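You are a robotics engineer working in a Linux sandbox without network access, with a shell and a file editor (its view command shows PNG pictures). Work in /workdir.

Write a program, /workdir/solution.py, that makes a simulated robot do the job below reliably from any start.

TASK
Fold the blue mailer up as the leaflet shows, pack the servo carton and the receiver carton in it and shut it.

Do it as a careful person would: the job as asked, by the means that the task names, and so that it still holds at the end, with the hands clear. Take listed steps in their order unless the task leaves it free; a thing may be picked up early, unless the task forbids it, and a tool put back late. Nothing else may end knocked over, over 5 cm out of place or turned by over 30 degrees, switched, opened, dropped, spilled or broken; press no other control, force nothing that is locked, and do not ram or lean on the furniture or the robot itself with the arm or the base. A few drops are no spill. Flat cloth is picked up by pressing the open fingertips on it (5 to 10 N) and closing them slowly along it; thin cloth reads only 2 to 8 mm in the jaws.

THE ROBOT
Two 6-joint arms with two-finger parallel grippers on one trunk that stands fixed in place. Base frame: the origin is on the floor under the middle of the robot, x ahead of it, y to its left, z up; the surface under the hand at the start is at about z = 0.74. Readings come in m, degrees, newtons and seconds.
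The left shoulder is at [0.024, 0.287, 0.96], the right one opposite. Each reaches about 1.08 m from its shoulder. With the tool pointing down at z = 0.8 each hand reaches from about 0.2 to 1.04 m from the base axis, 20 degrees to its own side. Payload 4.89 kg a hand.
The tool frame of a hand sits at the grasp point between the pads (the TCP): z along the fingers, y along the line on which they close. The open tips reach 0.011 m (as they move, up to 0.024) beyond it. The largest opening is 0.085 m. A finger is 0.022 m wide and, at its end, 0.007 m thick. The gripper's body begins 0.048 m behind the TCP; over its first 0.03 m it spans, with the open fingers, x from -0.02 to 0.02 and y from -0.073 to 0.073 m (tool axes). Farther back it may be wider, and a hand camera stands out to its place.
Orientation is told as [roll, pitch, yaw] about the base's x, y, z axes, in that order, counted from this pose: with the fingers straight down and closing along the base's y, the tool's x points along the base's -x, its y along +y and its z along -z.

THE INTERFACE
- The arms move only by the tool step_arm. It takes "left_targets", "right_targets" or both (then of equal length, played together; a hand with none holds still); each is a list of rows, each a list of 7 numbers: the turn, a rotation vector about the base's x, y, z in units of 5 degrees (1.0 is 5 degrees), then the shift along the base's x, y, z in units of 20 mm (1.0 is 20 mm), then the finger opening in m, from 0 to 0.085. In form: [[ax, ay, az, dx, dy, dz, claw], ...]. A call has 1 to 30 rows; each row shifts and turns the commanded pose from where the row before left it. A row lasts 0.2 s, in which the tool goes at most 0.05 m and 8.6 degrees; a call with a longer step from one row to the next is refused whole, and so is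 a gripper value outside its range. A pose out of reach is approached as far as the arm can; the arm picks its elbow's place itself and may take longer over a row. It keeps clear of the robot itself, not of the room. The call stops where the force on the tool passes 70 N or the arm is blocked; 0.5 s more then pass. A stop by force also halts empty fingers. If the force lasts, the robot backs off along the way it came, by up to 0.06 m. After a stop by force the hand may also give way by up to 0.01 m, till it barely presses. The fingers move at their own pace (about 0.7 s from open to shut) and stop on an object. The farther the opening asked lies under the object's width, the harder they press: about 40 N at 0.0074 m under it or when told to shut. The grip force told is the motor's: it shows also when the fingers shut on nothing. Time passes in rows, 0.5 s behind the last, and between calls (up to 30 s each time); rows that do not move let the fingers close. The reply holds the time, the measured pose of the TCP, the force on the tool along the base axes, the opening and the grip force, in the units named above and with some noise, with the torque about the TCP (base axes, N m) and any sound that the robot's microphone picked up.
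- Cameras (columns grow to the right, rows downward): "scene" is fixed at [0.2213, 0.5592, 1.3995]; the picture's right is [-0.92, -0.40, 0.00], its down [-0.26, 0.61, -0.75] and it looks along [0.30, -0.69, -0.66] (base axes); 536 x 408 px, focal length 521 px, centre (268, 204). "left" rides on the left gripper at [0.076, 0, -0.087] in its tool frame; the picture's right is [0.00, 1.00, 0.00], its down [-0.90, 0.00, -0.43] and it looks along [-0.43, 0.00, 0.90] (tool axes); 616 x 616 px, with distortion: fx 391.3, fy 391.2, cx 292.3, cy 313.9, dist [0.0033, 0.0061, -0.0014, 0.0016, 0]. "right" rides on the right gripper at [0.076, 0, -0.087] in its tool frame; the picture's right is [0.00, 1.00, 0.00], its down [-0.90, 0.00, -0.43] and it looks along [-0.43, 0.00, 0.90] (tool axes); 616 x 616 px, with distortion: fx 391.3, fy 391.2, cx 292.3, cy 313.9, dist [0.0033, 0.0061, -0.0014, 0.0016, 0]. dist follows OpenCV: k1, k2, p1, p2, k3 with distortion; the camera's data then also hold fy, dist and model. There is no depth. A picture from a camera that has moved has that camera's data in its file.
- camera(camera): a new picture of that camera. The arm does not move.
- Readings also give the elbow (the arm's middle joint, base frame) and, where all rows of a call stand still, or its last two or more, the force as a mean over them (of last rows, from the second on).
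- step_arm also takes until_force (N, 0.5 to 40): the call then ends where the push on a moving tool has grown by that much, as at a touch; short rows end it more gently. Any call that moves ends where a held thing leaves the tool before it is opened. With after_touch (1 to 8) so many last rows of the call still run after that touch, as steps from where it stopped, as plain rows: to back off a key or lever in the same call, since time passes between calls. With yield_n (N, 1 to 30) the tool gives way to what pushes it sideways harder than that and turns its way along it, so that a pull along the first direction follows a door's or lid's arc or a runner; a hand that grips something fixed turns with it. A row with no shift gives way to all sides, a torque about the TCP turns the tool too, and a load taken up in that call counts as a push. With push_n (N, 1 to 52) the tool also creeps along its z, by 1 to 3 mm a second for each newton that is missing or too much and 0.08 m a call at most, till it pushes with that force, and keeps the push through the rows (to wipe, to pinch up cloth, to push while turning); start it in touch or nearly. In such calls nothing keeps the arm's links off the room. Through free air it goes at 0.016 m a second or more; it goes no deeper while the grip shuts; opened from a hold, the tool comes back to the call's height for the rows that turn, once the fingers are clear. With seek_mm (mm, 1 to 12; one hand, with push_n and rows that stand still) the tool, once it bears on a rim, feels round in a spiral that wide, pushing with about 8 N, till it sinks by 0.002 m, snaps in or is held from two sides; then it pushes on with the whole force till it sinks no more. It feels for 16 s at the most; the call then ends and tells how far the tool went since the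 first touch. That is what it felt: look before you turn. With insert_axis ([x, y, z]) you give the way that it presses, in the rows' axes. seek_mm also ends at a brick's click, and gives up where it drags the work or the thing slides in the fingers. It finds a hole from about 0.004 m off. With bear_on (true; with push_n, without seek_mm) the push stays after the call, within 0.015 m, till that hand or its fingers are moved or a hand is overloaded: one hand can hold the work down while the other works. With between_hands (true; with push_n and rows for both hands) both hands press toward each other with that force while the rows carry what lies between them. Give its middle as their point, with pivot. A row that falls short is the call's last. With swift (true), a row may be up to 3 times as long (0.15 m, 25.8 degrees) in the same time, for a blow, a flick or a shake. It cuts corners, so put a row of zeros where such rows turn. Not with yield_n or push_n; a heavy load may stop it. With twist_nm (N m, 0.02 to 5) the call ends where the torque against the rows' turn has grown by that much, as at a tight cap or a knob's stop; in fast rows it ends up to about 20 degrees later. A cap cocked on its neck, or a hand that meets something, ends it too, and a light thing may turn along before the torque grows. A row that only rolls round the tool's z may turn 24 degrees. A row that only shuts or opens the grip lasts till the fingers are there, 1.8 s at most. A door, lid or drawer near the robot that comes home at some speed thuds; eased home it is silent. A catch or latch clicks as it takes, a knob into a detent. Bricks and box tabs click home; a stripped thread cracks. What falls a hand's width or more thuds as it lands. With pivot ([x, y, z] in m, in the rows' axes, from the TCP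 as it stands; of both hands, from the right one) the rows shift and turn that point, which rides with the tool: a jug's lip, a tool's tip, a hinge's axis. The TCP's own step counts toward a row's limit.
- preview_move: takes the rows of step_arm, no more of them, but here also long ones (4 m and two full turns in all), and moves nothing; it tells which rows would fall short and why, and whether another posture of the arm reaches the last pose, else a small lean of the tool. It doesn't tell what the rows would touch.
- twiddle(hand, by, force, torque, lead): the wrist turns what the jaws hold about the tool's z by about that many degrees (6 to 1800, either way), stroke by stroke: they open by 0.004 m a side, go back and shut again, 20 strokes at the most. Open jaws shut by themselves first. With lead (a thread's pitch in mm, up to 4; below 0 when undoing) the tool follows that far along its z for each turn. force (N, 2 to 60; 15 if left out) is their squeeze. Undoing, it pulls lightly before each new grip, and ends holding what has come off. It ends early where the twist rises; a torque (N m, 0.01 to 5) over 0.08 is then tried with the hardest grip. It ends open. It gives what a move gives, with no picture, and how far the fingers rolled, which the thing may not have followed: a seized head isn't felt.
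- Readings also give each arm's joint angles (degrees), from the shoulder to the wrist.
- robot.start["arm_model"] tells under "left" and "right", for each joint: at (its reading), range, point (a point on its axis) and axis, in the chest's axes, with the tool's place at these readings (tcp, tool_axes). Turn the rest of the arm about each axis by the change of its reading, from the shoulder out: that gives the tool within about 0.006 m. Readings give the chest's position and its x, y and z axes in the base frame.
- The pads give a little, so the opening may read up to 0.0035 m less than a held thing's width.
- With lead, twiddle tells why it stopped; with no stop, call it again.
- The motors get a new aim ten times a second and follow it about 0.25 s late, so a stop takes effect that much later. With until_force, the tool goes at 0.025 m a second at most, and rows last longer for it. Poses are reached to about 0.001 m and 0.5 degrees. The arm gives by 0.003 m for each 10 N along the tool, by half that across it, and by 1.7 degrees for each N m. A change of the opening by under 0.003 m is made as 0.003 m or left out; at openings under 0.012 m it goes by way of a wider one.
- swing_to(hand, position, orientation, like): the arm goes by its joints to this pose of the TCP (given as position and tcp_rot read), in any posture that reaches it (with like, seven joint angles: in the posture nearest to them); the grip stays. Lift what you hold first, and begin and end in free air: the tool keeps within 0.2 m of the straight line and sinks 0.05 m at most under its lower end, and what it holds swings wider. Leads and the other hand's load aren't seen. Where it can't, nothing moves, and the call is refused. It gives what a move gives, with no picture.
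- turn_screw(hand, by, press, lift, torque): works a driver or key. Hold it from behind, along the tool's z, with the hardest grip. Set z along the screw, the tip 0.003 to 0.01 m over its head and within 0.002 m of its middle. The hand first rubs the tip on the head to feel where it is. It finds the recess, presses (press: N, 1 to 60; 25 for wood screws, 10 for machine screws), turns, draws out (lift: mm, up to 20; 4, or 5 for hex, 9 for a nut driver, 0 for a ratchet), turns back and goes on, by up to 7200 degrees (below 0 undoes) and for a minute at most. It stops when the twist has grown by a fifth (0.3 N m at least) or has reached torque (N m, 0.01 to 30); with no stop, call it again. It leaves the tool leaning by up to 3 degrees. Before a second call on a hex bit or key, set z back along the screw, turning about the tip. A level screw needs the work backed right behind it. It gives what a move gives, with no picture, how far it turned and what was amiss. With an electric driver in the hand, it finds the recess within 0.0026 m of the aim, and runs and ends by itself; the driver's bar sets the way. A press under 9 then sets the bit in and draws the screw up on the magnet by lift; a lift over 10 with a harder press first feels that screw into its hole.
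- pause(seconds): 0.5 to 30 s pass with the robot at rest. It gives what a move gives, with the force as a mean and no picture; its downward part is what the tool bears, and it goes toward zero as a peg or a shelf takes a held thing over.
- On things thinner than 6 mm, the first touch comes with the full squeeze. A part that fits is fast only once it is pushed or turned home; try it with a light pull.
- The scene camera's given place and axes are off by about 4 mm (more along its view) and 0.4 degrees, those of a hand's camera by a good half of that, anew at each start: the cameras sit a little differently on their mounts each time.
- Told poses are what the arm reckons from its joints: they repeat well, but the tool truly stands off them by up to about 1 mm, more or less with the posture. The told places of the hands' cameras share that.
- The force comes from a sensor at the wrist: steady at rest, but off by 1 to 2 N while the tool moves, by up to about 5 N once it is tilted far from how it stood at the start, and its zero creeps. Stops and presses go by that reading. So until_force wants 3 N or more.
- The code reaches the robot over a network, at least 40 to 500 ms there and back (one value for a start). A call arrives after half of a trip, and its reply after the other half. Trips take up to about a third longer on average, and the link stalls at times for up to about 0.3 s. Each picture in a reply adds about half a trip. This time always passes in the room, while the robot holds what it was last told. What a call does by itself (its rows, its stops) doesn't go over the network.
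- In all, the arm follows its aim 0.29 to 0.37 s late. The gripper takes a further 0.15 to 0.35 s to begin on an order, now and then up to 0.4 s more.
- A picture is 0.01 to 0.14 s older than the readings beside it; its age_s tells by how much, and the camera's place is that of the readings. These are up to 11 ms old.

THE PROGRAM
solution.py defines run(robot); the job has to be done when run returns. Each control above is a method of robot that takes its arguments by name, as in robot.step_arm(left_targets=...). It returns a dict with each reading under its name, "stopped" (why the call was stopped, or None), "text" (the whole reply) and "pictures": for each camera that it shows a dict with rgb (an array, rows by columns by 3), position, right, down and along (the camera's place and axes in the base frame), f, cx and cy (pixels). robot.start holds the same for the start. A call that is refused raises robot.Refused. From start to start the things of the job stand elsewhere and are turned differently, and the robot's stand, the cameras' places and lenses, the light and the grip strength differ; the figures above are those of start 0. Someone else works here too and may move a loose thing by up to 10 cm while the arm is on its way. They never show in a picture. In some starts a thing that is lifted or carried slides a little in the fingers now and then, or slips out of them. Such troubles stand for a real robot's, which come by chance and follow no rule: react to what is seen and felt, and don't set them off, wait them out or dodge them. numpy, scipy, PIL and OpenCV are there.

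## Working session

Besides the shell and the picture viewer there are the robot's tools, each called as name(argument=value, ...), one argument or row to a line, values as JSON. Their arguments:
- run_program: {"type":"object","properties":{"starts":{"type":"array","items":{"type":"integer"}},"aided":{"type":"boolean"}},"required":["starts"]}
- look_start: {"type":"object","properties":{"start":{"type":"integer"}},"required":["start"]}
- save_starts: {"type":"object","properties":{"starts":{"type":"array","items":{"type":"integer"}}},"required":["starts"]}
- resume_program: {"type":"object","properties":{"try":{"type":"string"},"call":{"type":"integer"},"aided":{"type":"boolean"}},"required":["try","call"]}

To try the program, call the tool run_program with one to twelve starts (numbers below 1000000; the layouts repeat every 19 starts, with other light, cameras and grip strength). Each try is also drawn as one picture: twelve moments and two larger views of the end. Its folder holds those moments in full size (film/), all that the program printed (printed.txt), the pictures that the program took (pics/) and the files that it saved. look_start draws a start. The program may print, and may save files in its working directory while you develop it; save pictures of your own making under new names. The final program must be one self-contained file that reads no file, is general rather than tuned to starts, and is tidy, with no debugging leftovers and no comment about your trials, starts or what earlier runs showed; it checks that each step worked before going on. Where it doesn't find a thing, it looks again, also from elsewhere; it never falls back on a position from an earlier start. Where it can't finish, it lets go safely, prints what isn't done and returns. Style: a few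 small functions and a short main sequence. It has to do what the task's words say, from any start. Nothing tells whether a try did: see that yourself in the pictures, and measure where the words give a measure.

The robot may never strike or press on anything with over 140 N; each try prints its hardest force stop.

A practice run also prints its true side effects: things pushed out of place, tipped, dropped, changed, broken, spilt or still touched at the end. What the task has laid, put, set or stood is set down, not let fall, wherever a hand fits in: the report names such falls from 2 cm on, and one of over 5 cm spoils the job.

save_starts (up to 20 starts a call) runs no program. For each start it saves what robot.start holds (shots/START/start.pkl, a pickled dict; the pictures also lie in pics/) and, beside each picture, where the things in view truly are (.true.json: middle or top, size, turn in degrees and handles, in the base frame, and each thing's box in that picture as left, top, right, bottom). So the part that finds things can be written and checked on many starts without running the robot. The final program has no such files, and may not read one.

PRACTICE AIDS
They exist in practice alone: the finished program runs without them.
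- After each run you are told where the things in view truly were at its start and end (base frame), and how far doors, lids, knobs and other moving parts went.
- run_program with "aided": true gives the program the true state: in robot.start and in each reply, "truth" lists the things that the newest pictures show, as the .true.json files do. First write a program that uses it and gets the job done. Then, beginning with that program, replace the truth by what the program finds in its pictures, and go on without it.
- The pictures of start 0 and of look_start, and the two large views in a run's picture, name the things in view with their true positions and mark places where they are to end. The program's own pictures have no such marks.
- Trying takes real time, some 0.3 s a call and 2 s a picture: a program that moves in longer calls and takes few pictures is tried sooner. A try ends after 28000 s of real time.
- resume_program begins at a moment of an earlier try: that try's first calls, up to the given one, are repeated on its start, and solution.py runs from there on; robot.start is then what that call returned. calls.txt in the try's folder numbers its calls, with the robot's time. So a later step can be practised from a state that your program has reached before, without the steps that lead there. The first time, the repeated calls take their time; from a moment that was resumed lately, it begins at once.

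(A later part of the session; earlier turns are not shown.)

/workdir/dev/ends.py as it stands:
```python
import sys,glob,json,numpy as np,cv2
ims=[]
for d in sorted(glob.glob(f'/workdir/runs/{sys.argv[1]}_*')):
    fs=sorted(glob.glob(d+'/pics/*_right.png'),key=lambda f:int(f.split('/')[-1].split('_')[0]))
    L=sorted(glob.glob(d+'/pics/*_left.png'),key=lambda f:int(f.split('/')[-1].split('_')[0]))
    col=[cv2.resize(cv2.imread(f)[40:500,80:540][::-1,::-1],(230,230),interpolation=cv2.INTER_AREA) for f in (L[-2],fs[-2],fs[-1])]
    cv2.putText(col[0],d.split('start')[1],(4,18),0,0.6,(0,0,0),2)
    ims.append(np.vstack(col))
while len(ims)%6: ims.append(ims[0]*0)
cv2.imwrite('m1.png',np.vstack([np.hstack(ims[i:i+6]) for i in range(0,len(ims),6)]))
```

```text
truly, parts that move: blue mailer right inner wall turns from 90 (shut) to 0 (open) degrees: 0 at the start, 0 to 107.3 on the way, 87.6 at the end; blue mailer right wall top turns from 90 (shut) to 0 (open) degrees: 0 at the start, 0 to 99.4 on the way, 91.7 at the end; blue mailer left back ear turns from 90 (shut) to 0 (open) degrees: 0 at the start, -58.1 to 150.9 on the way, 89.5 at the end; blue mailer left inner wall turns from 90 (shut) to 0 (open) degrees: 0 at the start, 0 to 109.5 on the way, 89 at the end; blue mailer left wall top turns from 90 (shut) to 0 (open) degrees: 0 at the start, 0 to 94 on the way, 90.4 at the end; blue mailer right outer wall turns from 90 (shut) to 0 (open) degrees: -0 at the start, -0 to 90.4 on the way, 89.6 at the end; blue mailer left outer wall turns from 90 (shut) to 0 (open) degrees: -0 at the start, -0.2 to 90.5 on the way, 89.6 at the end; blue mailer right front ear turns from 90 (shut) to 0 (open) degrees: -0 at the start, -51.3 to 154.8 on the way, 89.5 at the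 end
The mailer is folded, packed and shut.

start 95007: the program ran to its end; ended at 960 s after 426 calls; force stops 1, the hardest at 70 N; side effects: none; picture: runs/079_start95007/film.png
truly, at the start (base frame, m): blue mailer middle [0.592, 0.04, 0.741], turned -85.0 degrees; servo carton middle [0.6, 0.495, 0.749], turned -66.0 degrees; blue mailer inside top [0.595, 0.041, 0.743], turned -85.0 degrees; receiver carton middle [0.551, -0.264, 0.748], turned 126.0 degrees; blue mailer right inner wall middle [0.609, -0.158, 0.741], turned to 0.0 degrees (shut 90.0, open 0.0); blue mailer right wall top middle [0.606, -0.124, 0.741], turned to 0.0 degrees (shut 90.0, open 0.0); blue mailer right outer wall middle [0.603, -0.089, 0.741], turned to -0.0 degrees (shut 90.0, open 0.0); blue mailer right back ear middle [0.688, -0.071, 0.741], turned to 0.0 degrees (shut 90.0, open 0.0); blue mailer right front ear middle [0.516, -0.087, 0.741], turned to -0.0 degrees (shut 90.0, open 0.0); blue mailer right lid wing middle [0.775, -0.054, 0.741], turned to 0.0 degrees (shut 90.0, open 0.0); blue mailer back wall middle [0.679, 0.048, 0.741], turned to -0.0 degrees (shut 90.0, open 0.0); blue mailer left inner wall middle [0.574, 0.239, 0.741], turned to 0.0 degrees (shut 90.0, open 0.0); blue mailer front wall middle [0.504, 0.033, 0.741], turned to 0.0 degrees (shut 90.0, open 0.0); blue mailer lid middle [0.765, 0.056, 0.741], turned to -0.0 degrees (shut 90.0, open 0.0); blue mailer left wall top middle [0.577, 0.205, 0.741], turned to 0.0 degrees (shut 90.0, open 0.0); blue mailer left back ear middle [0.667, 0.168, 0.741], turned to 0.0 degrees (shut 90.0, open 0.0)
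truly, at the end (base frame, m): blue mailer middle [0.565, 0.002, 0.741], turned -88.0 degrees; blue mailer left wall top middle [0.561, 0.097, 0.804], turned to 90.6 degrees (shut 90.0, open 0.0); blue mailer right wall top middle [0.569, -0.093, 0.804], turned to 92.3 degrees (shut 90.0, open 0.0); blue mailer left outer wall middle [0.561, 0.1, 0.773], turned to 89.6 degrees (shut 90.0, open 0.0); blue mailer right outer wall middle [0.569, -0.096, 0.773], turned to 89.6 degrees (shut 90.0, open 0.0); blue mailer left inner wall middle [0.562, 0.093, 0.773], turned to 88.8 degrees (shut 90.0, open 0.0); blue mailer left lid wing middle [0.563, 0.087, 0.779], turned to 93.7 degrees (shut 90.0, open 0.0); blue mailer right inner wall middle [0.569, -0.089, 0.773], turned to 87.0 degrees (shut 90.0, open 0.0); blue mailer right lid wing middle [0.569, -0.084, 0.779], turned to 93.4 degrees (shut 90.0, open 0.0); blue mailer lid middle [0.565, 0.002, 0.802], turned to 91.2 degrees (shut 90.0, open 0.0); blue mailer front wall middle [0.508, 0.0, 0.773], turned to 89.2 degrees (shut 90.0, open 0.0); blue mailer tuck flap middle [0.511, 0.0, 0.772], turned to 88.4 degrees (shut 90.0, open 0.0); blue mailer back wall middle [0.621, 0.004, 0.773], turned to 91.2 degrees (shut 90.0, open 0.0)
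truly, parts that move: blue mailer right inner wall turns from 90 (shut) to 0 (open) degrees: 0 at the start, 0 to 109 on the way, 87 at the end; blue mailer right wall top turns from 90 (shut) to 0 (open) degrees: 0 at the start, 0 to 99.6 on the way, 92.3 at the end; blue mailer right outer wall turns from 90 (shut) to 0 (open) degrees: -0 at the start, -0 to 90.4 on the way, 89.6 at the end; blue mailer right back ear turns from 90 (shut) to 0 (open) degrees: 0 at the start, -52.4 to 148.5 on the way, 89.5 at the end; blue mailer right front ear turns from 90 (shut) to 0 (open) degrees: -0 at the start, -49.9 to 150.5 on the way, 89.5 at the end; blue mailer right lid wing turns from 90 (shut) to 0 (open) degrees: 0 at the start, 0 to 159.6 on the way, 93.4 at the end; blue mailer back wall turns from 90 (shut) to 0 (open) degrees: -0 at the start, -0 to 155 on the way, 91.2 at the end; blue mailer left inner wall turns from 90 (shut) to 0 (open) degrees: 0 at the start, 0 to 108.7 on the way, 88.8 at the end
A step failed at 687 s: the fingers have not closed on the servo carton.
The mailer is folded, packed and shut.

start 95009: the program ran to its end; ended at 1099 s after 425 calls; force stops 0; side effects: none; picture: runs/079_start95009/film.png
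truly, at the start (base frame, m): blue mailer middle [0.613, 0.124, 0.741], turned -49.0 degrees; servo carton middle [0.524, 0.417, 0.749], turned 2.0 degrees; blue mailer inside top [0.616, 0.127, 0.743], turned -49.0 degrees; receiver carton middle [0.776, -0.216, 0.748], turned 6.0 degrees; blue mailer right front ear middle [0.625, -0.023, 0.741], turned to -0.0 degrees (shut 90.0, open 0.0); blue mailer left lid wing middle [0.674, 0.322, 0.741], turned to 0.0 degrees (shut 90.0, open 0.0); blue mailer right inner wall middle [0.743, -0.027, 0.741], turned to 0.0 degrees (shut 90.0, open 0.0); blue mailer right wall top middle [0.72, -0.001, 0.741], turned to 0.0 degrees (shut 90.0, open 0.0); blue mailer right outer wall middle [0.698, 0.026, 0.741], turned to -0.0 degrees (shut 90.0, open 0.0); blue mailer left back ear middle [0.6, 0.272, 0.741], turned to 0.0 degrees (shut 90.0, open 0.0); blue mailer lid middle [0.745, 0.238, 0.741], turned to -0.0 degrees (shut 90.0, open 0.0); blue mailer tuck flap middle [0.808, 0.292, 0.741], turned to -0.0 degrees (shut 90.0, open 0.0); blue mailer front wall middle [0.546, 0.067, 0.741], turned to 0.0 degrees (shut 90.0, open 0.0); blue mailer back wall middle [0.68, 0.182, 0.741], turned to -0.0 degrees (shut 90.0, open 0.0); blue mailer left outer wall middle [0.528, 0.223, 0.741], turned to -0.0 degrees (shut 90.0, open 0.0); blue mailer left wall top middle [0.505, 0.249, 0.741], turned to 0.0 degrees (shut 90.0, open 0.0)
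truly, at the end (base frame, m): blue mailer middle [0.571, 0.007, 0.741], turned -87.0 degrees; blue mailer left wall top middle [0.566, 0.102, 0.805], turned to 90.3 degrees (shut 90.0, open 0.0); blue mailer right wall top middle [0.576, -0.088, 0.804], turned to 91.7 degrees (shut 90.0, open 0.0); blue mailer left outer wall middle [0.565, 0.106, 0.773], turned to 89.6 degrees (shut 90.0, open 0.0); blue mailer right outer wall middle [0.576, -0.091, 0.773], turned to 89.6 degrees (shut 90.0, open 0.0); blue mailer left inner wall middle [0.566, 0.099, 0.773], turned to 89.1 degrees (shut 90.0, open 0.0); blue mailer left lid wing middle [0.567, 0.093, 0.779], turned to 93.9 degrees (shut 90.0, open 0.0); blue mailer right inner wall middle [0.576, -0.084, 0.773], turned to 87.7 degrees (shut 90.0, open 0.0); blue mailer right lid wing middle [0.576, -0.078, 0.779], turned to 94.7 degrees (shut 90.0, open 0.0); blue mailer lid middle [0.571, 0.007, 0.802], turned to 91.2 degrees (shut 90.0, open 0.0); blue mailer front wall middle [0.514, 0.004, 0.773], turned to 89.2 degrees (shut 90.0, open 0.0); blue mailer tuck flap middle [0.517, 0.004, 0.772], turned to 88.4 degrees (shut 90.0, open 0.0); blue mailer back wall middle [0.626, 0.01, 0.773], turned to 91.2 degrees (shut 90.0, open 0.0)
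truly, parts that move: blue mailer right front ear turns from 90 (shut) to 0 (open) degrees: -0 at the start, -43 to 152.3 on the way, 89.5 at the end; blue mailer left lid wing turns from 90 (shut) to 0 (open) degrees: 0 at the start, 0 to 160.9 on the way, 93.9 at the end; blue mailer right inner wall turns from 90 (shut) to 0 (open) degrees: 0 at the start, -0.1 to 109.1 on the way, 87.7 at the end; blue mailer right wall top turns from 90 (shut) to 0 (open) degrees: 0 at the start, -0.1 to 99.6 on the way, 91.7 at the end; blue mailer right outer wall turns from 90 (shut) to 0 (open) degrees: -0 at the start, -0 to 90.4 on the way, 89.6 at the end; blue mailer left back ear turns from 90 (shut) to 0 (open) degrees: 0 at the start, -53.4 to 146.3 on the way, 89.5 at the end; blue mailer lid turns from 90 (shut) to 0 (open) degrees: -0 at the start, -5.2 to 91.2 on the way, 91.2 at the end; blue mailer tuck flap turns from 90 (shut) to 0 (open) degrees: -0 at the start, -0 to 112.3 on the way, 88.4 at the end
The mailer is folded, packed and shut.

start 95011: the program ran to its end; ended at 1004 s after 428 calls; force stops 0; side effects: none; picture: runs/079_start95011/film.png
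truly, at the start (base frame, m): blue mailer middle [0.501, 0.037, 0.741], turned -55.0 degrees; servo carton middle [0.466, 0.36, 0.749], turned -110.0 degrees; blue mailer inside top [0.505, 0.039, 0.743], turned -55.0 degrees; receiver carton middle [0.73, -0.174, 0.748], turned -84.0 degrees; blue mailer left lid wing middle [0.581, 0.228, 0.741], turned to 0.0 degrees (shut 90.0, open 0.0); blue mailer right inner wall middle [0.616, -0.126, 0.741], turned to 0.0 degrees (shut 90.0, open 0.0); blue mailer tuck flap middle [0.712, 0.185, 0.741], turned to -0.0 degrees (shut 90.0, open 0.0); blue mailer left back ear middle [0.503, 0.185, 0.741], turned to 0.0 degrees (shut 90.0, open 0.0); blue mailer lid middle [0.644, 0.137, 0.741], turned to -0.0 degrees (shut 90.0, open 0.0); blue mailer right wall top middle [0.596, -0.098, 0.741], turned to 0.0 degrees (shut 90.0, open 0.0); blue mailer right outer wall middle [0.576, -0.069, 0.741], turned to -0.0 degrees (shut 90.0, open 0.0); blue mailer back wall middle [0.573, 0.088, 0.741], turned to -0.0 degrees (shut 90.0, open 0.0); blue mailer right front ear middle [0.5, -0.111, 0.741], turned to -0.0 degrees (shut 90.0, open 0.0); blue mailer left outer wall middle [0.426, 0.143, 0.741], turned to -0.0 degrees (shut 90.0, open 0.0); blue mailer left wall top middle [0.406, 0.171, 0.741], turned to 0.0 degrees (shut 90.0, open 0.0); blue mailer left inner wall middle [0.387, 0.199, 0.741], turned to 0.0 degrees (shut 90.0, open 0.0)
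truly, at the end (base frame, m): blue mailer middle [0.567, 0.003, 0.741], turned -89.0 degrees; blue mailer right wall top middle [0.569, -0.092, 0.804], turned to 92.0 degrees (shut 90.0, open 0.0); blue mailer left wall top middle [0.565, 0.099, 0.804], turned to 90.5 degrees (shut 90.0, open 0.0); blue mailer right outer wall middle [0.569, -0.095, 0.773], turned to 89.6 degrees (shut 90.0, open 0.0); blue mailer left outer wall middle [0.565, 0.102, 0.773], turned to 89.6 degrees (shut 90.0, open 0.0); blue mailer right inner wall middle [0.569, -0.088, 0.773], turned to 87.3 degrees (shut 90.0, open 0.0); blue mailer left inner wall middle [0.565, 0.095, 0.773], turned to 88.9 degrees (shut 90.0, open 0.0); blue mailer right lid wing middle [0.569, -0.082, 0.779], turned to 93.9 degrees (shut 90.0, open 0.0); blue mailer left lid wing middle [0.566, 0.089, 0.779], turned to 94.0 degrees (shut 90.0, open 0.0); blue mailer lid middle [0.567, 0.003, 0.802], turned to 91.2 degrees (shut 90.0, open 0.0); blue mailer front wall middle [0.51, 0.002, 0.773], turned to 89.2 degrees (shut 90.0, open 0.0); blue mailer tuck flap middle [0.513, 0.002, 0.772], turned to 88.4 degrees (shut 90.0, open 0.0); blue mailer back wall middle [0.622, 0.005, 0.773], turned to 91.2 degrees (shut 90.0, open 0.0)
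truly, parts that move: blue mailer left lid wing turns from 90 (shut) to 0 (open) degrees: 0 at the start, 0 to 160.9 on the way, 94 at the end; blue mailer right inner wall turns from 90 (shut) to 0 (open) degrees: 0 at the start, 0 to 108.6 on the way, 87.3 at the end; blue mailer tuck flap turns from 90 (shut) to 0 (open) degrees: -0 at the start, -0 to 114.5 on the way, 88.4 at the end; blue mailer left back ear turns from 90 (shut) to 0 (open) degrees: 0 at the start, -56.2 to 151.3 on the way, 89.5 at the end; blue mailer lid turns from 90 (shut) to 0 (open) degrees: -0 at the start, -5.6 to 91.2 on the way, 91.2 at the end; blue mailer right wall top turns from 90 (shut) to 0 (open) degrees: 0 at the start, 0 to 99.6 on the way, 92 at the end; blue mailer right outer wall turns from 90 (shut) to 0 (open) degrees: -0 at the start, -0 to 90.4 on the way, 89.6 at the end; blue mailer back wall turns from 90 (shut) to 0 (open) degrees: -0 at the start, -0 to 156 on the way, 91.2 at the end
The mailer is folded, packed and shut.

start 95013: the program ran to its end; ended at 1125 s after 432 calls; force stops 0; side effects: none; picture: runs/079_start95013/film.png
truly, at the start (base frame, m): blue mailer middle [0.513, -0.116, 0.741], turned 122.0 degrees; servo carton middle [0.643, 0.345, 0.749], turned 121.0 degrees; blue mailer inside top [0.509, -0.118, 0.743], turned 122.0 degrees; receiver carton middle [0.641, -0.372, 0.748], turned 152.0 degrees; blue mailer right front ear middle [0.524, 0.031, 0.741], turned to -0.0 degrees (shut 90.0, open 0.0); blue mailer right inner wall middle [0.409, 0.053, 0.741], turned to 0.0 degrees (shut 90.0, open 0.0); blue mailer right wall top middle [0.426, 0.024, 0.741], turned to 0.0 degrees (shut 90.0, open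 0.0); blue mailer right outer wall middle [0.445, -0.006, 0.741], turned to -0.0 degrees (shut 90.0, open 0.0); blue mailer left inner wall middle [0.617, -0.286, 0.741], turned to 0.0 degrees (shut 90.0, open 0.0); blue mailer left wall top middle [0.599, -0.257, 0.741], turned to 0.0 degrees (shut 90.0, open 0.0); blue mailer front wall middle [0.588, -0.07, 0.741], turned to 0.0 degrees (shut 90.0, open 0.0); leaflet middle [0.855, 0.117, 0.873], turned -75.0 degrees; blue mailer left back ear middle [0.502, -0.264, 0.741], turned to 0.0 degrees (shut 90.0, open 0.0); blue mailer left outer wall middle [0.581, -0.227, 0.741], turned to -0.0 degrees (shut 90.0, open 0.0); blue mailer right back ear middle [0.376, -0.059, 0.741], turned to 0.0 degrees (shut 90.0, open 0.0); blue mailer left lid wing middle [0.422, -0.302, 0.741], turned to 0.0 degrees (shut 90.0, open 0.0)
truly, at the end (base frame, m): blue mailer middle [0.456, 0.008, 0.741], turned -88.0 degrees; blue mailer left wall top middle [0.452, 0.103, 0.804], turned to 90.7 degrees (shut 90.0, open 0.0); blue mailer right wall top middle [0.459, -0.087, 0.804], turned to 91.8 degrees (shut 90.0, open 0.0); blue mailer left outer wall middle [0.452, 0.106, 0.773], turned to 89.6 degrees (shut 90.0, open 0.0); blue mailer right outer wall middle [0.459, -0.091, 0.773], turned to 89.6 degrees (shut 90.0, open 0.0); blue mailer left lid wing middle [0.453, 0.094, 0.779], turned to 92.7 degrees (shut 90.0, open 0.0); blue mailer left inner wall middle [0.452, 0.099, 0.773], turned to 88.7 degrees (shut 90.0, open 0.0); blue mailer right inner wall middle [0.459, -0.083, 0.773], turned to 87.6 degrees (shut 90.0, open 0.0); blue mailer right lid wing middle [0.46, -0.077, 0.779], turned to 94.5 degrees (shut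 90.0, open 0.0); blue mailer lid middle [0.456, 0.008, 0.802], turned to 91.2 degrees (shut 90.0, open 0.0); blue mailer front wall middle [0.399, 0.006, 0.773], turned to 89.2 degrees (shut 90.0, open 0.0); blue mailer tuck flap middle [0.402, 0.006, 0.772], turned to 88.4 degrees (shut 90.0, open 0.0); blue mailer back wall middle [0.511, 0.01, 0.773], turned to 91.2 degrees (shut 90.0, open 0.0)
truly, parts that move: blue mailer right front ear turns from 90 (shut) to 0 (open) degrees: -0 at the start, -47 to 152.3 on the way, 89.5 at the end; blue mailer right inner wall turns from 90 (shut) to 0 (open) degrees: 0 at the start, -0.1 to 109 on the way, 87.6 at the end; blue mailer right wall top turns from 90 (shut) to 0 (open) degrees: 0 at the start, -0.1 to 99.6 on the way, 91.8 at the end; blue mailer right outer wall turns from 90 (shut) to 0 (open) degrees: -0 at the start, -0 to 90.4 on the way, 89.6 at the end; blue mailer left inner wall turns from 90 (shut) to 0 (open) degrees: 0 at the start, 0 to 109.9 on the way, 88.7 at the end; blue mailer left wall top turns from 90 (shut) to 0 (open) degrees: 0 at the start, 0 to 96.3 on the way, 90.7 at the end; blue mailer front wall turns from 90 (shut) to 0 (open) degrees: 0 at the start, 0 to 153.3 on the way, 89.2 at the end; blue mailer left back ear turns from 90 (shut) to 0 (open) degrees: 0 at the start, -59 to 149.7 on the way, 89.5 at the end
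The mailer is folded, packed and shut.

start 95015: the program ran to its end; ended at 1021 s after 443 calls; force stops 0; side effects: none; picture: runs/079_start95015/film.png
truly, at the start (base frame, m): blue mailer middle [0.599, 0.085, 0.741], turned -99.0 degrees; servo carton middle [0.52, 0.4, 0.749], turned -22.0 degrees; blue mailer inside top [0.603, 0.085, 0.743], turned -99.0 degrees; receiver carton middle [0.682, -0.234, 0.748], turned 157.0 degrees; blue mailer right inner wall middle [0.567, -0.111, 0.741], turned to 0.0 degrees (shut 90.0, open 0.0); blue mailer right wall top middle [0.572, -0.077, 0.741], turned to 0.0 degrees (shut 90.0, open 0.0); blue mailer right outer wall middle [0.578, -0.043, 0.741], turned to -0.0 degrees (shut 90.0, open 0.0); blue mailer right front ear middle [0.494, -0.019, 0.741], turned to -0.0 degrees (shut 90.0, open 0.0); blue mailer right back ear middle [0.665, -0.047, 0.741], turned to 0.0 degrees (shut 90.0, open 0.0); blue mailer left inner wall middle [0.63, 0.282, 0.741], turned to 0.0 degrees (shut 90.0, open 0.0); blue mailer left front ear middle [0.532, 0.218, 0.741], turned to -0.0 degrees (shut 90.0, open 0.0); blue mailer left wall top middle [0.625, 0.248, 0.741], turned to 0.0 degrees (shut 90.0, open 0.0); blue mailer right lid wing middle [0.754, -0.051, 0.741], turned to 0.0 degrees (shut 90.0, open 0.0); blue mailer front wall middle [0.512, 0.099, 0.741], turned to 0.0 degrees (shut 90.0, open 0.0); blue mailer left outer wall middle [0.619, 0.214, 0.741], turned to -0.0 degrees (shut 90.0, open 0.0); blue mailer back wall middle [0.686, 0.071, 0.741], turned to -0.0 degrees (shut 90.0, open 0.0)
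truly, at the end (base frame, m): blue mailer middle [0.567, 0.002, 0.741], turned -90.0 degrees; blue mailer left wall top middle [0.567, 0.098, 0.804], turned to 90.5 degrees (shut 90.0, open 0.0); blue mailer right wall top middle [0.566, -0.093, 0.804], turned to 91.9 degrees (shut 90.0, open 0.0); blue mailer left outer wall middle [0.567, 0.101, 0.773], turned to 89.6 degrees (shut 90.0, open 0.0); blue mailer right outer wall middle [0.566, -0.096, 0.773], turned to 89.6 degrees (shut 90.0, open 0.0); blue mailer left lid wing middle [0.568, 0.088, 0.779], turned to 93.0 degrees (shut 90.0, open 0.0); blue mailer right inner wall middle [0.566, -0.089, 0.773], turned to 87.4 degrees (shut 90.0, open 0.0); blue mailer right lid wing middle [0.567, -0.082, 0.779], turned to 95.2 degrees (shut 90.0, open 0.0); blue mailer lid middle [0.567, 0.002, 0.802], turned to 91.2 degrees (shut 90.0, open 0.0); blue mailer front wall middle [0.51, 0.003, 0.773], turned to 89.2 degrees (shut 90.0, open 0.0); blue mailer tuck flap middle [0.513, 0.003, 0.772], turned to 88.4 degrees (shut 90.0, open 0.0); blue mailer back wall middle [0.622, 0.002, 0.773], turned to 91.2 degrees (shut 90.0, open 0.0)
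truly, parts that move: blue mailer right inner wall turns from 90 (shut) to 0 (open) degrees: 0 at the start, -0.1 to 106.7 on the way, 87.4 at the end; blue mailer right wall top turns from 90 (shut) to 0 (open) degrees: 0 at the start, -0.1 to 99.6 on the way, 91.9 at the end; blue mailer right outer wall turns from 90 (shut) to 0 (open) degrees: -0 at the start, -0 to 90.4 on the way, 89.6 at the end; blue mailer right front ear turns from 90 (shut) to 0 (open) degrees: -0 at the start, -48.4 to 150.4 on the way, 89.5 at the end; blue mailer right back ear turns from 90 (shut) to 0 (open) degrees: 0 at the start, -42.7 to 148.9 on the way, 89.5 at the end; blue mailer left inner wall turns from 90 (shut) to 0 (open) degrees: 0 at the start, 0 to 109.4 on the way, 88.8 at the end; blue mailer left front ear turns from 90 (shut) to 0 (open) degrees: -0 at the start, -48.4 to 148.4 on the way, 89.5 at the end; blue mailer left wall top turns from 90 (shut) to 0 (open) degrees: 0 at the start, 0 to 94.1 on the way, 90.5 at the end
A step failed at 742 s: stopped in row 8 (left hand): the held thing left the tool; the commanded pose is now the measured one.
The mailer is folded, packed and shut.

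start 95017: the program ran to its end; ended at 984 s after 446 calls; force stops 0; side effects: none; picture: runs/079_start95017/film.png
truly, at the start (base frame, m): blue mailer middle [0.542, 0.005, 0.741], turned -51.0 degrees; servo carton middle [0.46, 0.267, 0.749], turned -76.0 degrees; blue mailer inside top [0.545, 0.007, 0.743], turned -51.0 degrees; receiver carton middle [0.516, -0.231, 0.748], turned 35.0 degrees; blue mailer left lid wing middle [0.608, 0.201, 0.741], turned to 0.0 degrees (shut 90.0, open 0.0); blue mailer right inner wall middle [0.667, -0.15, 0.741], turned to 0.0 degrees (shut 90.0, open 0.0); blue mailer left back ear middle [0.533, 0.153, 0.741], turned to 0.0 degrees (shut 90.0, open 0.0); blue mailer right wall top middle [0.645, -0.123, 0.741], turned to 0.0 degrees (shut 90.0, open 0.0); blue mailer lid middle [0.677, 0.115, 0.741], turned to -0.0 degrees (shut 90.0, open 0.0); blue mailer tuck flap middle [0.741, 0.167, 0.741], turned to -0.0 degrees (shut 90.0, open 0.0); blue mailer right outer wall middle [0.623, -0.096, 0.741], turned to -0.0 degrees (shut 90.0, open 0.0); blue mailer left wall top middle [0.438, 0.133, 0.741], turned to 0.0 degrees (shut 90.0, open 0.0); blue mailer left inner wall middle [0.416, 0.159, 0.741], turned to 0.0 degrees (shut 90.0, open 0.0); blue mailer left outer wall middle [0.46, 0.106, 0.741], turned to -0.0 degrees (shut 90.0, open 0.0); blue mailer back wall middle [0.61, 0.06, 0.741], turned to -0.0 degrees (shut 90.0, open 0.0); blue mailer right front ear middle [0.55, -0.143, 0.741], turned to -0.0 degrees (shut 90.0, open 0.0)
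truly, at the end (base frame, m): blue mailer middle [0.488, -0.003, 0.741], turned -90.0 degrees; blue mailer left wall top middle [0.487, 0.092, 0.805], turned to 90.2 degrees (shut 90.0, open 0.0); blue mailer right wall top middle [0.489, -0.098, 0.804], turned to 91.8 degrees (shut 90.0, open 0.0); blue mailer left outer wall middle [0.487, 0.096, 0.773], turned to 89.6 degrees (shut 90.0, open 0.0); blue mailer right outer wall middle [0.489, -0.102, 0.773], turned to 89.6 degrees (shut 90.0, open 0.0); blue mailer left lid wing middle [0.488, 0.083, 0.779], turned to 92.6 degrees (shut 90.0, open 0.0); blue mailer right lid wing middle [0.489, -0.089, 0.779], turned to 91.9 degrees (shut 90.0, open 0.0); blue mailer right inner wall middle [0.488, -0.094, 0.773], turned to 87.6 degrees (shut 90.0, open 0.0); blue mailer lid middle [0.488, -0.003, 0.802], turned to 91.2 degrees (shut 90.0, open 0.0); blue mailer front wall middle [0.431, -0.003, 0.773], turned to 89.2 degrees (shut 90.0, open 0.0); blue mailer tuck flap middle [0.434, -0.003, 0.772], turned to 88.4 degrees (shut 90.0, open 0.0); blue mailer back wall middle [0.544, -0.003, 0.773], turned to 91.2 degrees (shut 90.0, open 0.0)
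truly, parts that move: blue mailer left lid wing turns from 90 (shut) to 0 (open) degrees: 0 at the start, 0 to 158.8 on the way, 92.6 at the end; blue mailer right inner wall turns from 90 (shut) to 0 (open) degrees: 0 at the start, 0 to 109.4 on the way, 87.6 at the end; blue mailer left back ear turns from 90 (shut) to 0 (open) degrees: 0 at the start, -57 to 148.8 on the way, 89.5 at the end; blue mailer right wall top turns from 90 (shut) to 0 (open) degrees: 0 at the start, 0 to 99.5 on the way, 91.8 at the end; blue mailer lid turns from 90 (shut) to 0 (open) degrees: -0 at the start, -5.2 to 91.2 on the way, 91.2 at the end; blue mailer tuck flap turns from 90 (shut) to 0 (open) degrees: -0 at the start, -0 to 112.2 on the way, 88.4 at the end; blue mailer right outer wall turns from 90 (shut) to 0 (open) degrees: -0 at the start, -0 to 90.4 on the way, 89.6 at the end; blue mailer left wall top turns from 90 (shut) to 0 (open) degrees: 0 at the start, 0 to 94.1 on the way, 90.2 at the end
A step failed at 82 s: stopped in row 12 (left hand): the held thing left the tool; the commanded pose is now the measured one.
The mailer is folded, packed and shut.

start 95019: the program ran to its end; ended at 996 s after 430 calls; force stops 0; side effects: none; picture: runs/079_start95019/film.png
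truly, at the start (base frame, m): blue mailer middle [0.491, -0.07, 0.741], turned 157.0 degrees; servo carton middle [0.455, 0.192, 0.749], turned -44.0 degrees; blue mailer inside top [0.489, -0.073, 0.743], turned 157.0 degrees; receiver carton middle [0.545, -0.372, 0.748], turned 70.0 degrees; blue mailer front wall middle [0.525, 0.011, 0.741], turned to 0.0 degrees (shut 90.0, open 0.0); blue mailer right front ear middle [0.415, 0.057, 0.741], turned to -0.0 degrees (shut 90.0, open 0.0); blue mailer left front ear middle [0.635, -0.037, 0.741], turned to -0.0 degrees (shut 90.0, open 0.0); blue mailer left lid wing middle [0.524, -0.274, 0.741], turned to 0.0 degrees (shut 90.0, open 0.0); blue mailer right outer wall middle [0.371, -0.019, 0.741], turned to -0.0 degrees (shut 90.0, open 0.0); blue mailer left back ear middle [0.567, -0.197, 0.741], turned to 0.0 degrees (shut 90.0, open 0.0); blue mailer right wall top middle [0.339, -0.005, 0.741], turned to 0.0 degrees (shut 90.0, open 0.0); blue mailer left inner wall middle [0.674, -0.148, 0.741], turned to 0.0 degrees (shut 90.0, open 0.0); blue mailer left outer wall middle [0.611, -0.121, 0.741], turned to -0.0 degrees (shut 90.0, open 0.0); blue mailer left wall top middle [0.643, -0.134, 0.741], turned to 0.0 degrees (shut 90.0, open 0.0); blue mailer right inner wall middle [0.308, 0.008, 0.741], turned to 0.0 degrees (shut 90.0, open 0.0); leaflet middle [0.839, -0.1, 0.873], turned -90.0 degrees
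truly, at the end (base frame, m): blue mailer middle [0.469, 0.002, 0.741], turned -89.0 degrees; blue mailer left wall top middle [0.467, 0.098, 0.804], turned to 90.5 degrees (shut 90.0, open 0.0); blue mailer right wall top middle [0.471, -0.093, 0.804], turned to 91.8 degrees (shut 90.0, open 0.0); blue mailer left outer wall middle [0.467, 0.101, 0.773], turned to 89.6 degrees (shut 90.0, open 0.0); blue mailer right outer wall middle [0.471, -0.096, 0.773], turned to 89.6 degrees (shut 90.0, open 0.0); blue mailer right front ear middle [0.439, -0.093, 0.772], turned to 89.5 degrees (shut 90.0, open 0.0); blue mailer left lid wing middle [0.468, 0.088, 0.779], turned to 94.5 degrees (shut 90.0, open 0.0); blue mailer right inner wall middle [0.471, -0.089, 0.773], turned to 87.6 degrees (shut 90.0, open 0.0); blue mailer right lid wing middle [0.471, -0.083, 0.779], turned to 94.2 degrees (shut 90.0, open 0.0); blue mailer lid middle [0.469, 0.002, 0.802], turned to 91.2 degrees (shut 90.0, open 0.0); blue mailer front wall middle [0.412, 0.001, 0.773], turned to 89.2 degrees (shut 90.0, open 0.0); blue mailer tuck flap middle [0.415, 0.001, 0.772], turned to 88.4 degrees (shut 90.0, open 0.0); blue mailer back wall middle [0.525, 0.003, 0.773], turned to 91.2 degrees (shut 90.0, open 0.0); leaflet middle [0.839, -0.1, 0.873], turned -90.0 degrees
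truly, parts that move: blue mailer front wall turns from 90 (shut) to 0 (open) degrees: 0 at the start, 0 to 155.2 on the way, 89.2 at the end; blue mailer right front ear turns from 90 (shut) to 0 (open) degrees: -0 at the start, -53.7 to 149.4 on the way, 89.5 at the end; blue mailer left front ear turns from 90 (shut) to 0 (open) degrees: -0 at the start, -53.7 to 150.8 on the way, 89.5 at the end; blue mailer left lid wing turns from 90 (shut) to 0 (open) degrees: 0 at the start, 0 to 161.6 on the way, 94.5 at the end; blue mailer right outer wall turns from 90 (shut) to 0 (open) degrees: -0 at the start, -0 to 90.4 on the way, 89.6 at the end; blue mailer left back ear turns from 90 (shut) to 0 (open) degrees: 0 at the start, -50.6 to 151.9 on the way, 89.5 at the end; blue mailer right wall top turns from 90 (shut) to 0 (open) degrees: 0 at the start, -0.1 to 99.6 on the way, 91.8 at the end; blue mailer left inner wall turns from 90 (shut) to 0 (open) degrees: 0 at the start, 0 to 109 on the way, 88.9 at the end
The mailer is folded, packed and shut.
```

```bash
cd /workdir/dev; python ends.py 079; for s in 95001 95007; do echo == $s; cat ../runs/079_start$s/printed.txt | cut -c1-220; grep -n -i -E "force|stop" ../runs/079_start$s/calls.txt | cut -c1-260 | head -20; done; head -5 ../runs/079_start95001/calls.txt | cut -c1-300; cat retr2.py
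```

```text
== 95001
A step failed at 188 s: the front wall is not in the fingers.
A step failed at 238 s: the result does not look as it should.
A step failed at 859 s: stopped in row 12 (right hand): the held thing left the tool; the commanded pose is now the measured one.
The mailer is folded, packed and shut.
== 95007
A step failed at 687 s: the fingers have not closed on the servo carton.
The mailer is folded, packed and shut.
1 1.9 s step_arm
2 4.1 s step_arm
3 6.5 s step_arm
4 6.6 s camera
5 6.9 s camera
import glob,cv2,numpy as np,json,sys
run,t0,t1=sys.argv[1],float(sys.argv[2]),float(sys.argv[3])
d='/workdir/runs/'+run
cams=[float(l.split()[1]) for l in open(d+'/calls.txt') if l.strip().endswith('camera')]
fs=[f for f in sorted(glob.glob(d+'/pics/*.png')) if '/000_' not in f]
sel=[(t,f) for t,f in zip(cams,fs) if t0<=t<=t1][:12]; ims=[]
for t,f in sel:
    im=cv2.resize(cv2.imread(f),(340,340),interpolation=cv2.INTER_AREA); p=json.load(open(f[:-3]+'json'))['position']
    cv2.putText(im,f'{t:.0f}s {p[0]*1000:.0f},{p[1]*1000:.0f},{p[2]*1000:.0f}',(2,14),0,0.5,(0,0,255),1); ims.append(im)
while len(ims)%4: ims.append(np.zeros((340,340,3),np.uint8))
cv2.imwrite('m1.png',np.vstack([np.hstack(ims[i:i+4]) for i in range(0,len(ims),4)]))
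```

View /workdir/dev/m1.png

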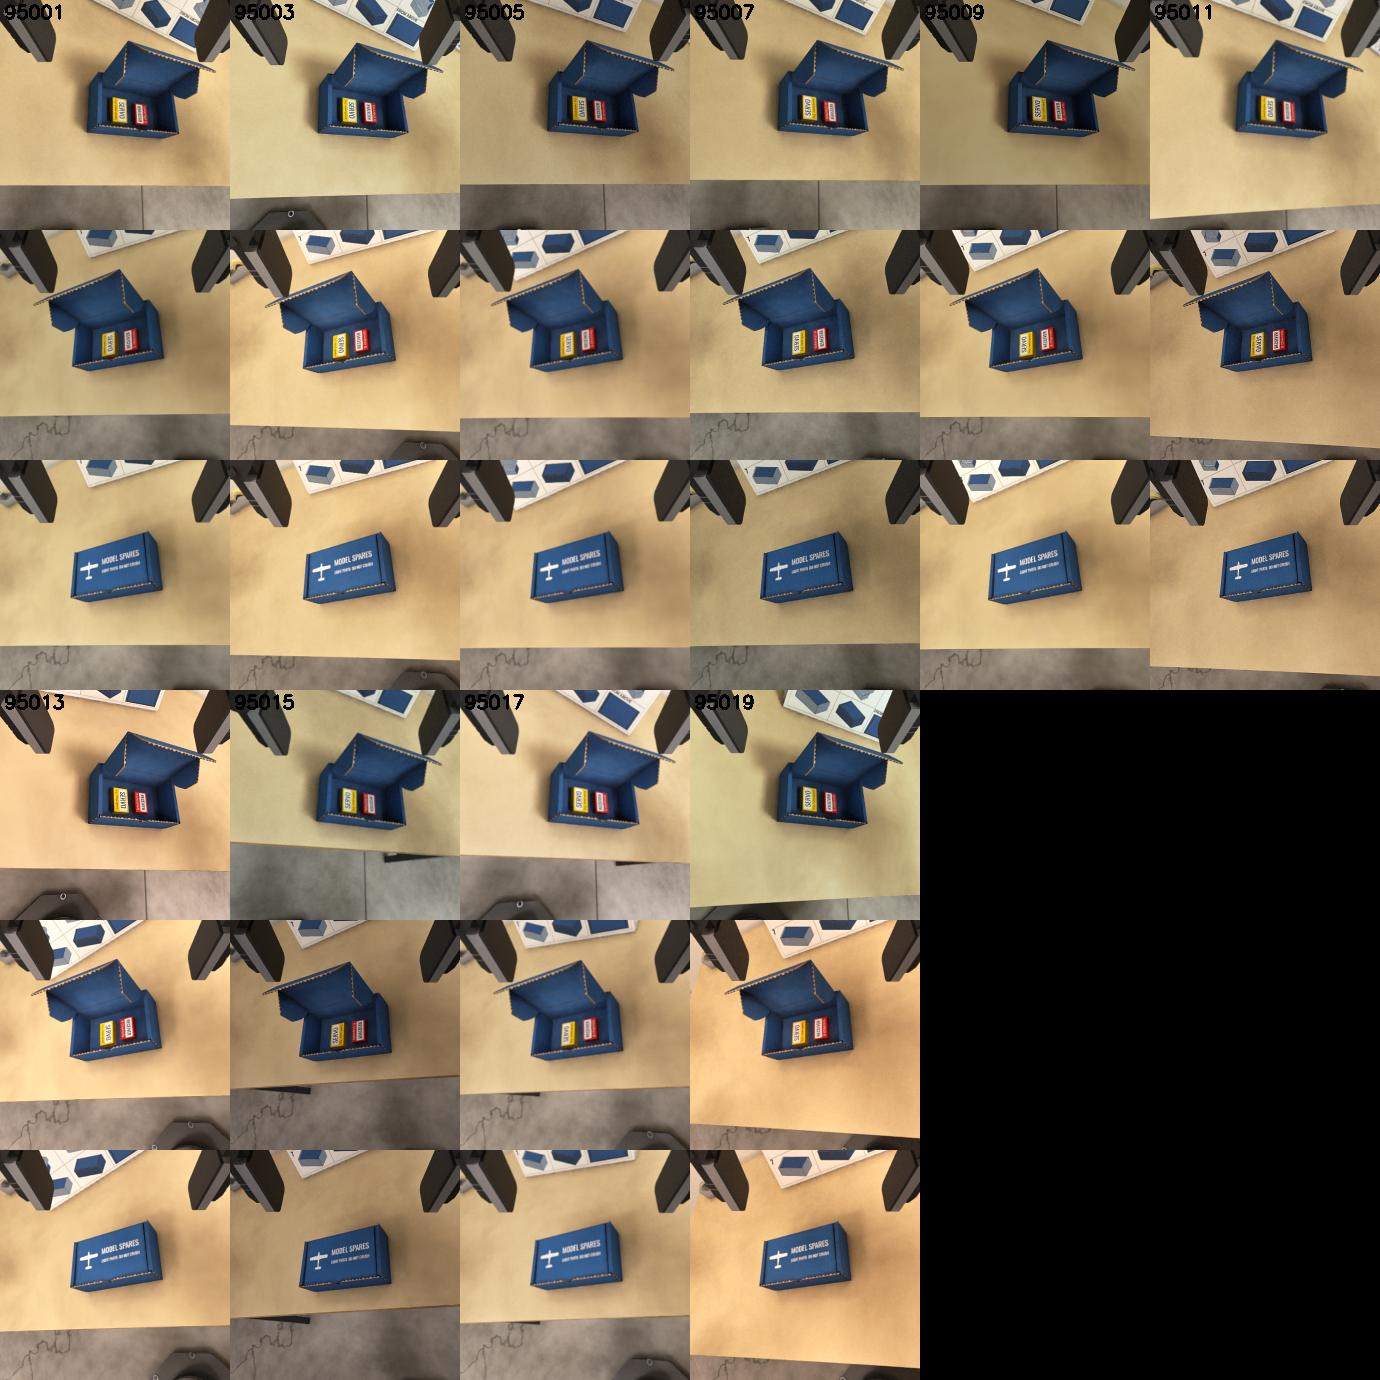

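```bash
cd /workdir; sed -n 1,330p solution.py
```

```text
"""Folds the blue mailer from its flat blank, packs the two cartons and shuts it.

Lengths are in mm, angles in degrees, forces in N.  The bench frame has its origin
on the table top, x to the robot's right, y away from the robot and z up.  Paths are
written in the frame of the thing worked on; the mailer's y points toward its lid.
"""
import re
from contextlib import suppress

import cv2
import numpy as np
from scipy.spatial.transform import Rotation

X, Y, Z = np.eye(3)
BENCH = np.stack([-Y, X, Z], 1)            # the bench's axes in the robot's base frame
TABLE_TOP = 740 * Z
SIDE = {"left": -1, "right": 1}
OTHER = {"left": "right", "right": "left"}
OPEN = 85
FULL_SQUEEZE = 7.4                         # asked this far under a thing's width, the jaws press their hardest
CARTON_GRIP = 10
SLOT = 29                                  # from the box's middle to a packed carton's
LOOKOUT = np.array([170, -90, 320])        # from the mailer's middle to a hand that looks at it
CARTONS = {"servo carton": ("yellow", (58, 36, 18)), "receiver carton": ("red", (52, 34, 17))}


class Trouble(Exception):
    """A step did not go as planned."""


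# ---------------------------------------------------------------- geometry

def vec(*values):
    return np.array(values, float)


def unit(v):
    return v / np.linalg.norm(v)


def sin(angle):
    return np.sin(np.radians(angle))


def cos(angle):
    return np.cos(np.radians(angle))


def wrap(angle):
    return (angle + 180) % 360 - 180


def turn(axis, angle):
    return Rotation.from_rotvec(axis * angle, degrees=True).as_matrix()


def turn_between(before, after):
    return Rotation.from_matrix(after @ before.T).as_rotvec(degrees=True)


def span(first, last, step=4):
    return np.linspace(first, last, int(np.ceil(abs(last - first) / step)) + 1)


def pointing(way, camera):
    """Tool axes with the fingers along `way` and the hand's camera toward `camera`."""
    z = unit(way)
    x = unit(camera - z * (camera @ z))
    return np.stack([x, np.cross(z, x), z], 1)


def leaning(toward, tilt, camera=-Y):
    """Tool axes with the fingers down and the wrist tilted toward a level direction."""
    return pointing(-Z * cos(tilt) - unit(toward) * sin(tilt), camera)


def upright(camera=-Y):
    return pointing(-Z, camera)


def tip_length(opening):
    """How far the fingertips reach beyond the TCP."""
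    return np.sqrt(57.5 ** 2 - (opening / 2 - 5.5) ** 2) - 33


def tip_bulge(axes, way):
    """How far the shut fingertips stand out from their middle along `way`."""
    return max(way @ axes @ vec(x, y * half, -back) for x in (-11, 11) for y in (-1, 1)
               for half, back in ((6.5, 0), (12.5, 6)))


# ---------------------------------------------------------------- models of the things

def mailer_panels():
    """name: (panel it hangs on, way out from its crease, place of the crease, flat outline).

    The three panels of a side flap share one fold angle.  The base's own angle is that
    of a blank which has rocked over on its back crease.
    """
    def mirrored(*points):
        return [(s * x, y) for x, y in points for s in (-1, 1)]

    panels = {
        "base": (None, -Y, -56.5, mirrored((98.2, -56.5), (98.2, 56.5))),
        "front": ("base", -Y, 56.5, mirrored((95, -56.5), (95, -119))),
        "back": ("base", Y, 56.5, mirrored((95, 56.5), (95, 119.3))),
        "lid": ("back", Y, 119.3, mirrored((87, 119.3), (87, 229.1))),
        "tuck": ("lid", Y, 229.1, mirrored((82, 229.1), (82, 268), (79.6, 277), (73, 283.6), (64, 286))),
    }
    ear = [(95, 58), (146.5, 58), (146.5, 101), (122, 116), (95, 117.5)]
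    wing = [(87, 122), (100, 125), (110, 131), (120, 140), (130, 153), (140, 168), (140, 203), (87, 222)]
    for side, s in SIDE.items():
        for name, parent, crease, outline in (
                ("front ear", "front", 95, [(x, -y) for x, y in ear]),
                ("back ear", "back", 95, ear),
                ("wing", "lid", 87, wing),
                ("side", "base", 98.2, [(x, y) for x in (98.2, 161.3) for y in (-56.5, 56.5)]),
                ("side, top", side + " side", 161.3, [(x, y) for x in (161.3, 168) for y in (-54, 54)]),
                ("side, inner", side + " side, top", 168, [(168, -53), (168, 53), (228, -50), (228, 50)])):
            panels[f"{side} {name}"] = (parent, s * X, crease, [(s * x, y) for x, y in outline])
    return panels


PANELS = mailer_panels()


def middle(thing):
    return vec(thing["x"], thing["y"], 0)


def mailer_solids(mailer):
    """Both faces of each panel in the bench frame; `mailer` holds x, y, yaw and fold angles."""
    placed, solids = {None: (turn(Z, mailer["yaw"]), middle(mailer))}, []
    for name, (parent, out, crease, outline) in PANELS.items():
        axes, origin = placed[parent]
        fold, hinge = turn(np.cross(out, Z), mailer.get(name.split(",")[0], 0)), out * crease + 1.5 * Z
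        axes, origin = placed[name] = axes @ fold, origin + axes @ (hinge - fold @ hinge)
        solids.append(np.array([[(x, y, z) for x, y in outline] for z in (0, 3)]) @ axes.T + origin)
    return solids


def carton_solids(carton):
    corners = np.array([[(x, y, z) for x in (-0.5, 0.5) for y in (-0.5, 0.5) for z in (0, 1)]])
    return [corners * carton["size"] @ turn(Z, carton["yaw"]).T + middle(carton)]


# ---------------------------------------------------------------- seeing

class View:
    """A hand camera's picture, sorted by colour, with the camera's place in the bench frame."""

    def __init__(self, picture, mount_error):
        self.picture, self.mount_error = picture, mount_error
        self.place = BENCH.T @ (1000 * np.array(picture["position"]) - TABLE_TOP)
        self.axes = BENCH.T @ np.stack([picture[k] for k in ("right", "down", "along")], 1)
        rgb = cv2.GaussianBlur(np.asarray(picture["rgb"], np.float32), (0, 0), 0.7) + 4
        red, green, blue = np.log(rgb).transpose(2, 0, 1)
        self.warmth = red - blue
        cross = cv2.getStructuringElement(cv2.MORPH_CROSS, (3, 3))
        self.colour = {"blue": cv2.dilate(np.uint8(self.warmth < -0.1), cross) > 0,
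                       "yellow": (green - blue > 1.1) & (red - green < 0.5), "red": red - green > 0.6}
        warm = (self.warmth > 0.1) & (self.warmth < 1) & (red > 4.2)
        tan = green - blue + 0.1 * red           # the table is yellower and brighter than the floor
        self.colour["table"] = warm & (tan > np.percentile(np.append(tan[warm], 0), 75) - 0.095)

    def pixels(self, points):
        """Where points of the bench frame show in the picture."""
        place = self.place + self.axes @ self.mount_error[:3]
        seen = (points - place) @ self.axes @ turn(self.mount_error[3:], 0.1)
        x, y = (seen[..., i] / np.maximum(seen[..., 2], 20) for i in (0, 1))
        x, y = np.clip(x, -3, 3), np.clip(y, -3, 3)
        k1, k2, p1, p2, _ = self.picture["dist"]
        r = np.minimum(x * x + y * y, 2)
        gain = 1 + k1 * r + k2 * r * r
        u = x * gain + 2 * p1 * x * y + p2 * (r + 2 * x * x)
        v = y * gain + 2 * p2 * x * y + p1 * (r + 2 * y * y)
        return np.stack([self.picture["f"] * u + self.picture["cx"],
                         self.picture["fy"] * v + self.picture["cy"]], -1)

    def sample(self, image, points):
        """An image's values where a grid of points shows."""
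        return cv2.remap(np.float32(image), np.float32(self.pixels(points)), None, cv2.INTER_LINEAR)

    def expect(self, shape):
        """Sets the silhouette to match; what is neither it nor bare table may hide it."""
        self.shape = seamless(np.uint8(shape)).astype(np.float32)
        self.known = seamless(np.uint8(shape | self.colour["table"])).astype(np.float32)

    def mismatch(self, solids, shrink):
        """The blurred difference between the silhouette of the solids' near faces and the one seen."""
        drawn = np.zeros(self.shape.shape, np.uint8)
        for faces in solids:
            near = faces[np.linalg.norm(faces[:, 0] - self.place, axis=1).argmin()]
            cv2.fillConvexPoly(drawn, cv2.convexHull(np.int32(16 * self.pixels(near))), 255, cv2.LINE_AA, 4)
        difference = (seamless(drawn) * np.float32(1 / 255) - self.shape) * self.known
        small = cv2.resize(difference, None, fx=1 / shrink, fy=1 / shrink, interpolation=cv2.INTER_AREA)
        return cv2.GaussianBlur(small, (0, 0), 1).ravel()


def seamless(mask):
    return cv2.morphologyEx(mask, cv2.MORPH_CLOSE, np.ones((7, 7), np.uint8))


def minimise(residual, values, step, rounds=8):
    """Damped Gauss-Newton; returns the best values found and their squared residual."""
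    error = residual(values)
    for _ in range(rounds):
        slopes = np.stack([(residual(values + d) - error) / step for d in step * np.eye(len(values))], 1)
        curvature, gradient = slopes.T @ slopes, slopes.T @ error
        change = -np.linalg.solve(curvature + 0.01 / step ** 2 * np.eye(len(values)), gradient)
        change /= max(1, np.abs(change).max() / (8 * step))
        for share in (2, 1, 0.4):
            tried = residual(values + share * change)
            if tried @ tried < error @ error:
                values, error = values + share * change, tried
                break
        else:
            break
    return values, float(error @ error)


def fit(views, solids, thing, folds=()):
    """Moves a model and the named folds until its silhouette matches; returns (cost, thing)."""
    for shrink, free in ((14, ()), (7, folds), (4, folds)):
        names = ("x", "y", "yaw", *free)

        def residual(values):
            model = solids({**thing, **dict(zip(names, values))})
            return np.concatenate([view.mismatch(model, shrink) for view in views])

        values, cost = minimise(residual, np.array([thing.get(n, 0.0) for n in names]), shrink / 7)
        thing = {**thing, **dict(zip(names, values))}
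    return cost, thing


def agreement(views, solids):
    """The share of a model's unhidden silhouette that shows in the expected colour."""
    errors = np.concatenate([view.mismatch(solids, 2) for view in views])
    matched = sum(view.shape.sum() for view in views) / 4 + errors.clip(None, 0).sum()
    return matched / (matched + errors.clip(0).sum() + 10)


def ear_angle(views, mailer, ear):
    """The angle at which an ear's pale cut edge shows against the blue; 0 if at none."""
    def contrast(angle):
        outer, inner = mailer_solids({**mailer, ear: angle})[list(PANELS).index(ear)]
        corners = (outer + inner) / 2
        edge = np.vstack([np.linspace(corners[2], corners[3], 12), np.linspace(corners[3], corners[4], 12)[:6]])
        lines = np.array([edge + k * (inner[0] - outer[0]) for k in (-1.7, 0, 1.7)])
        warmth = np.array([view.sample(view.warmth, lines).mean(1) for view in views])
        return np.max(warmth[:, 1] - warmth[:, ::2].max(1))

    best, angle = max((contrast(angle), angle) for angle in range(30, 130, 2))
    return angle if best > 0.35 else 0


CELL = 5
GRID = np.stack(np.meshgrid(np.arange(-700, 700, CELL), np.arange(150, 1050, CELL), [0.0]), -1)[:, :, 0]


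def top_map(views, colour, height=0):
    return np.any([view.sample(view.colour[colour], GRID + height * Z) > 0.5 for view in views], 0).astype(np.uint8)


def biggest_patch(mask):
    count, labels, stats, _ = cv2.connectedComponentsWithStats(mask)
    return labels == 1 + np.argmax(stats[1:, cv2.CC_STAT_AREA]) if count > 1 else mask > 0


def grown(mask, by):
    return cv2.distanceTransform(np.uint8(mask == 0), cv2.DIST_L2, 5) <= by / CELL


def find_blank(views):
    """The flat blank's pose, by trying its outline in every turn over the blue seen from above."""
    blue = biggest_patch(top_map(views, "blue")).astype(np.float32)
    scene = np.pad(blue - top_map(views, "table"), 60)
    best = (-np.inf,)
    for yaw in range(-180, 180, 5):
        outline = np.zeros((121, 121), np.float32)
        for solid in mailer_solids({"x": 60 * CELL, "y": 60 * CELL, "yaw": yaw}):
            cv2.fillConvexPoly(outline, cv2.convexHull(np.int32(solid[0, :, :2] / CELL + 0.5)), 1)
        _, score, _, (column, row) = cv2.minMaxLoc(cv2.matchTemplate(scene, outline, cv2.TM_CCORR))
        best = max(best, (score / outline.sum(), *GRID[row, column, :2], yaw))
    return dict(zip(("x", "y", "yaw"), best[1:])) if best[0] > 0.6 else None


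def spot_carton(views, name):
    """The rough place of a carton, or None."""
    patch = biggest_patch(grown(top_map(views, CARTONS[name][0], 12), 10).astype(np.uint8))
    return GRID[patch].mean(0) if patch.sum() * CELL ** 2 > 2200 else None


def measure_carton(view, name):
    """The pose and size of a carton that shows whole in a near view, or None."""
    colour, (length, width, height) = CARTONS[name]
    spot = spot_carton([view], name)
    if spot is None:
        return None
    near = biggest_patch(cv2.dilate(view.colour[colour].astype(np.uint8), np.ones((15, 15), np.uint8)))
    shape = np.zeros(near.shape, np.uint8)
    cv2.fillConvexPoly(shape, cv2.convexHull(cv2.findNonZero(np.uint8(near & view.colour[colour]))), 1)
    view.expect(shape > 0)
    view.known = np.maximum(view.known, view.colour["blue"])
    guesses = [{"x": spot[0], "y": spot[1], "yaw": yaw, "size": size} for yaw in (-60, 0, 60)
               for size in ((width, length, height), (height, length, width), (height, width, length))]
    _, carton = min((fit([view], carton_solids, guess) for guess in guesses), key=lambda f: f[0])
    carton["yaw"] = wrap(2 * carton["yaw"]) / 2
    return carton if agreement([view], carton_solids(carton)) > 0.8 else None


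# ---------------------------------------------------------------- the robot

class Cell:
    """The two hands, and what is known of the bench.  A pose is (TCP, axes, opening)."""

    def __init__(self, robot):
        self.robot, self.reading = robot, robot.start
        self.aim = {hand: self.measured(hand, OPEN) for hand in SIDE}
        self.mount_error = {hand: np.zeros(6) for hand in SIDE}
        self.origin, self.axes = np.zeros(3), np.eye(3)
        self.mailer, self.cartons, self.full_grip, self.clicks = None, {}, {}, 0
        self.free_table = self.near_edge = self.far_edge = None

    def work_on(self, thing):
        self.origin, self.axes = middle(thing), turn(Z, thing["yaw"])

    def measured(self, hand, opening):
        axes = Rotation.from_euler("xyz", self.reading[hand + "_tcp_rot"], degrees=True).as_matrix()
        place = 1000 * np.array(self.reading[hand + "_position"]) - TABLE_TOP
```

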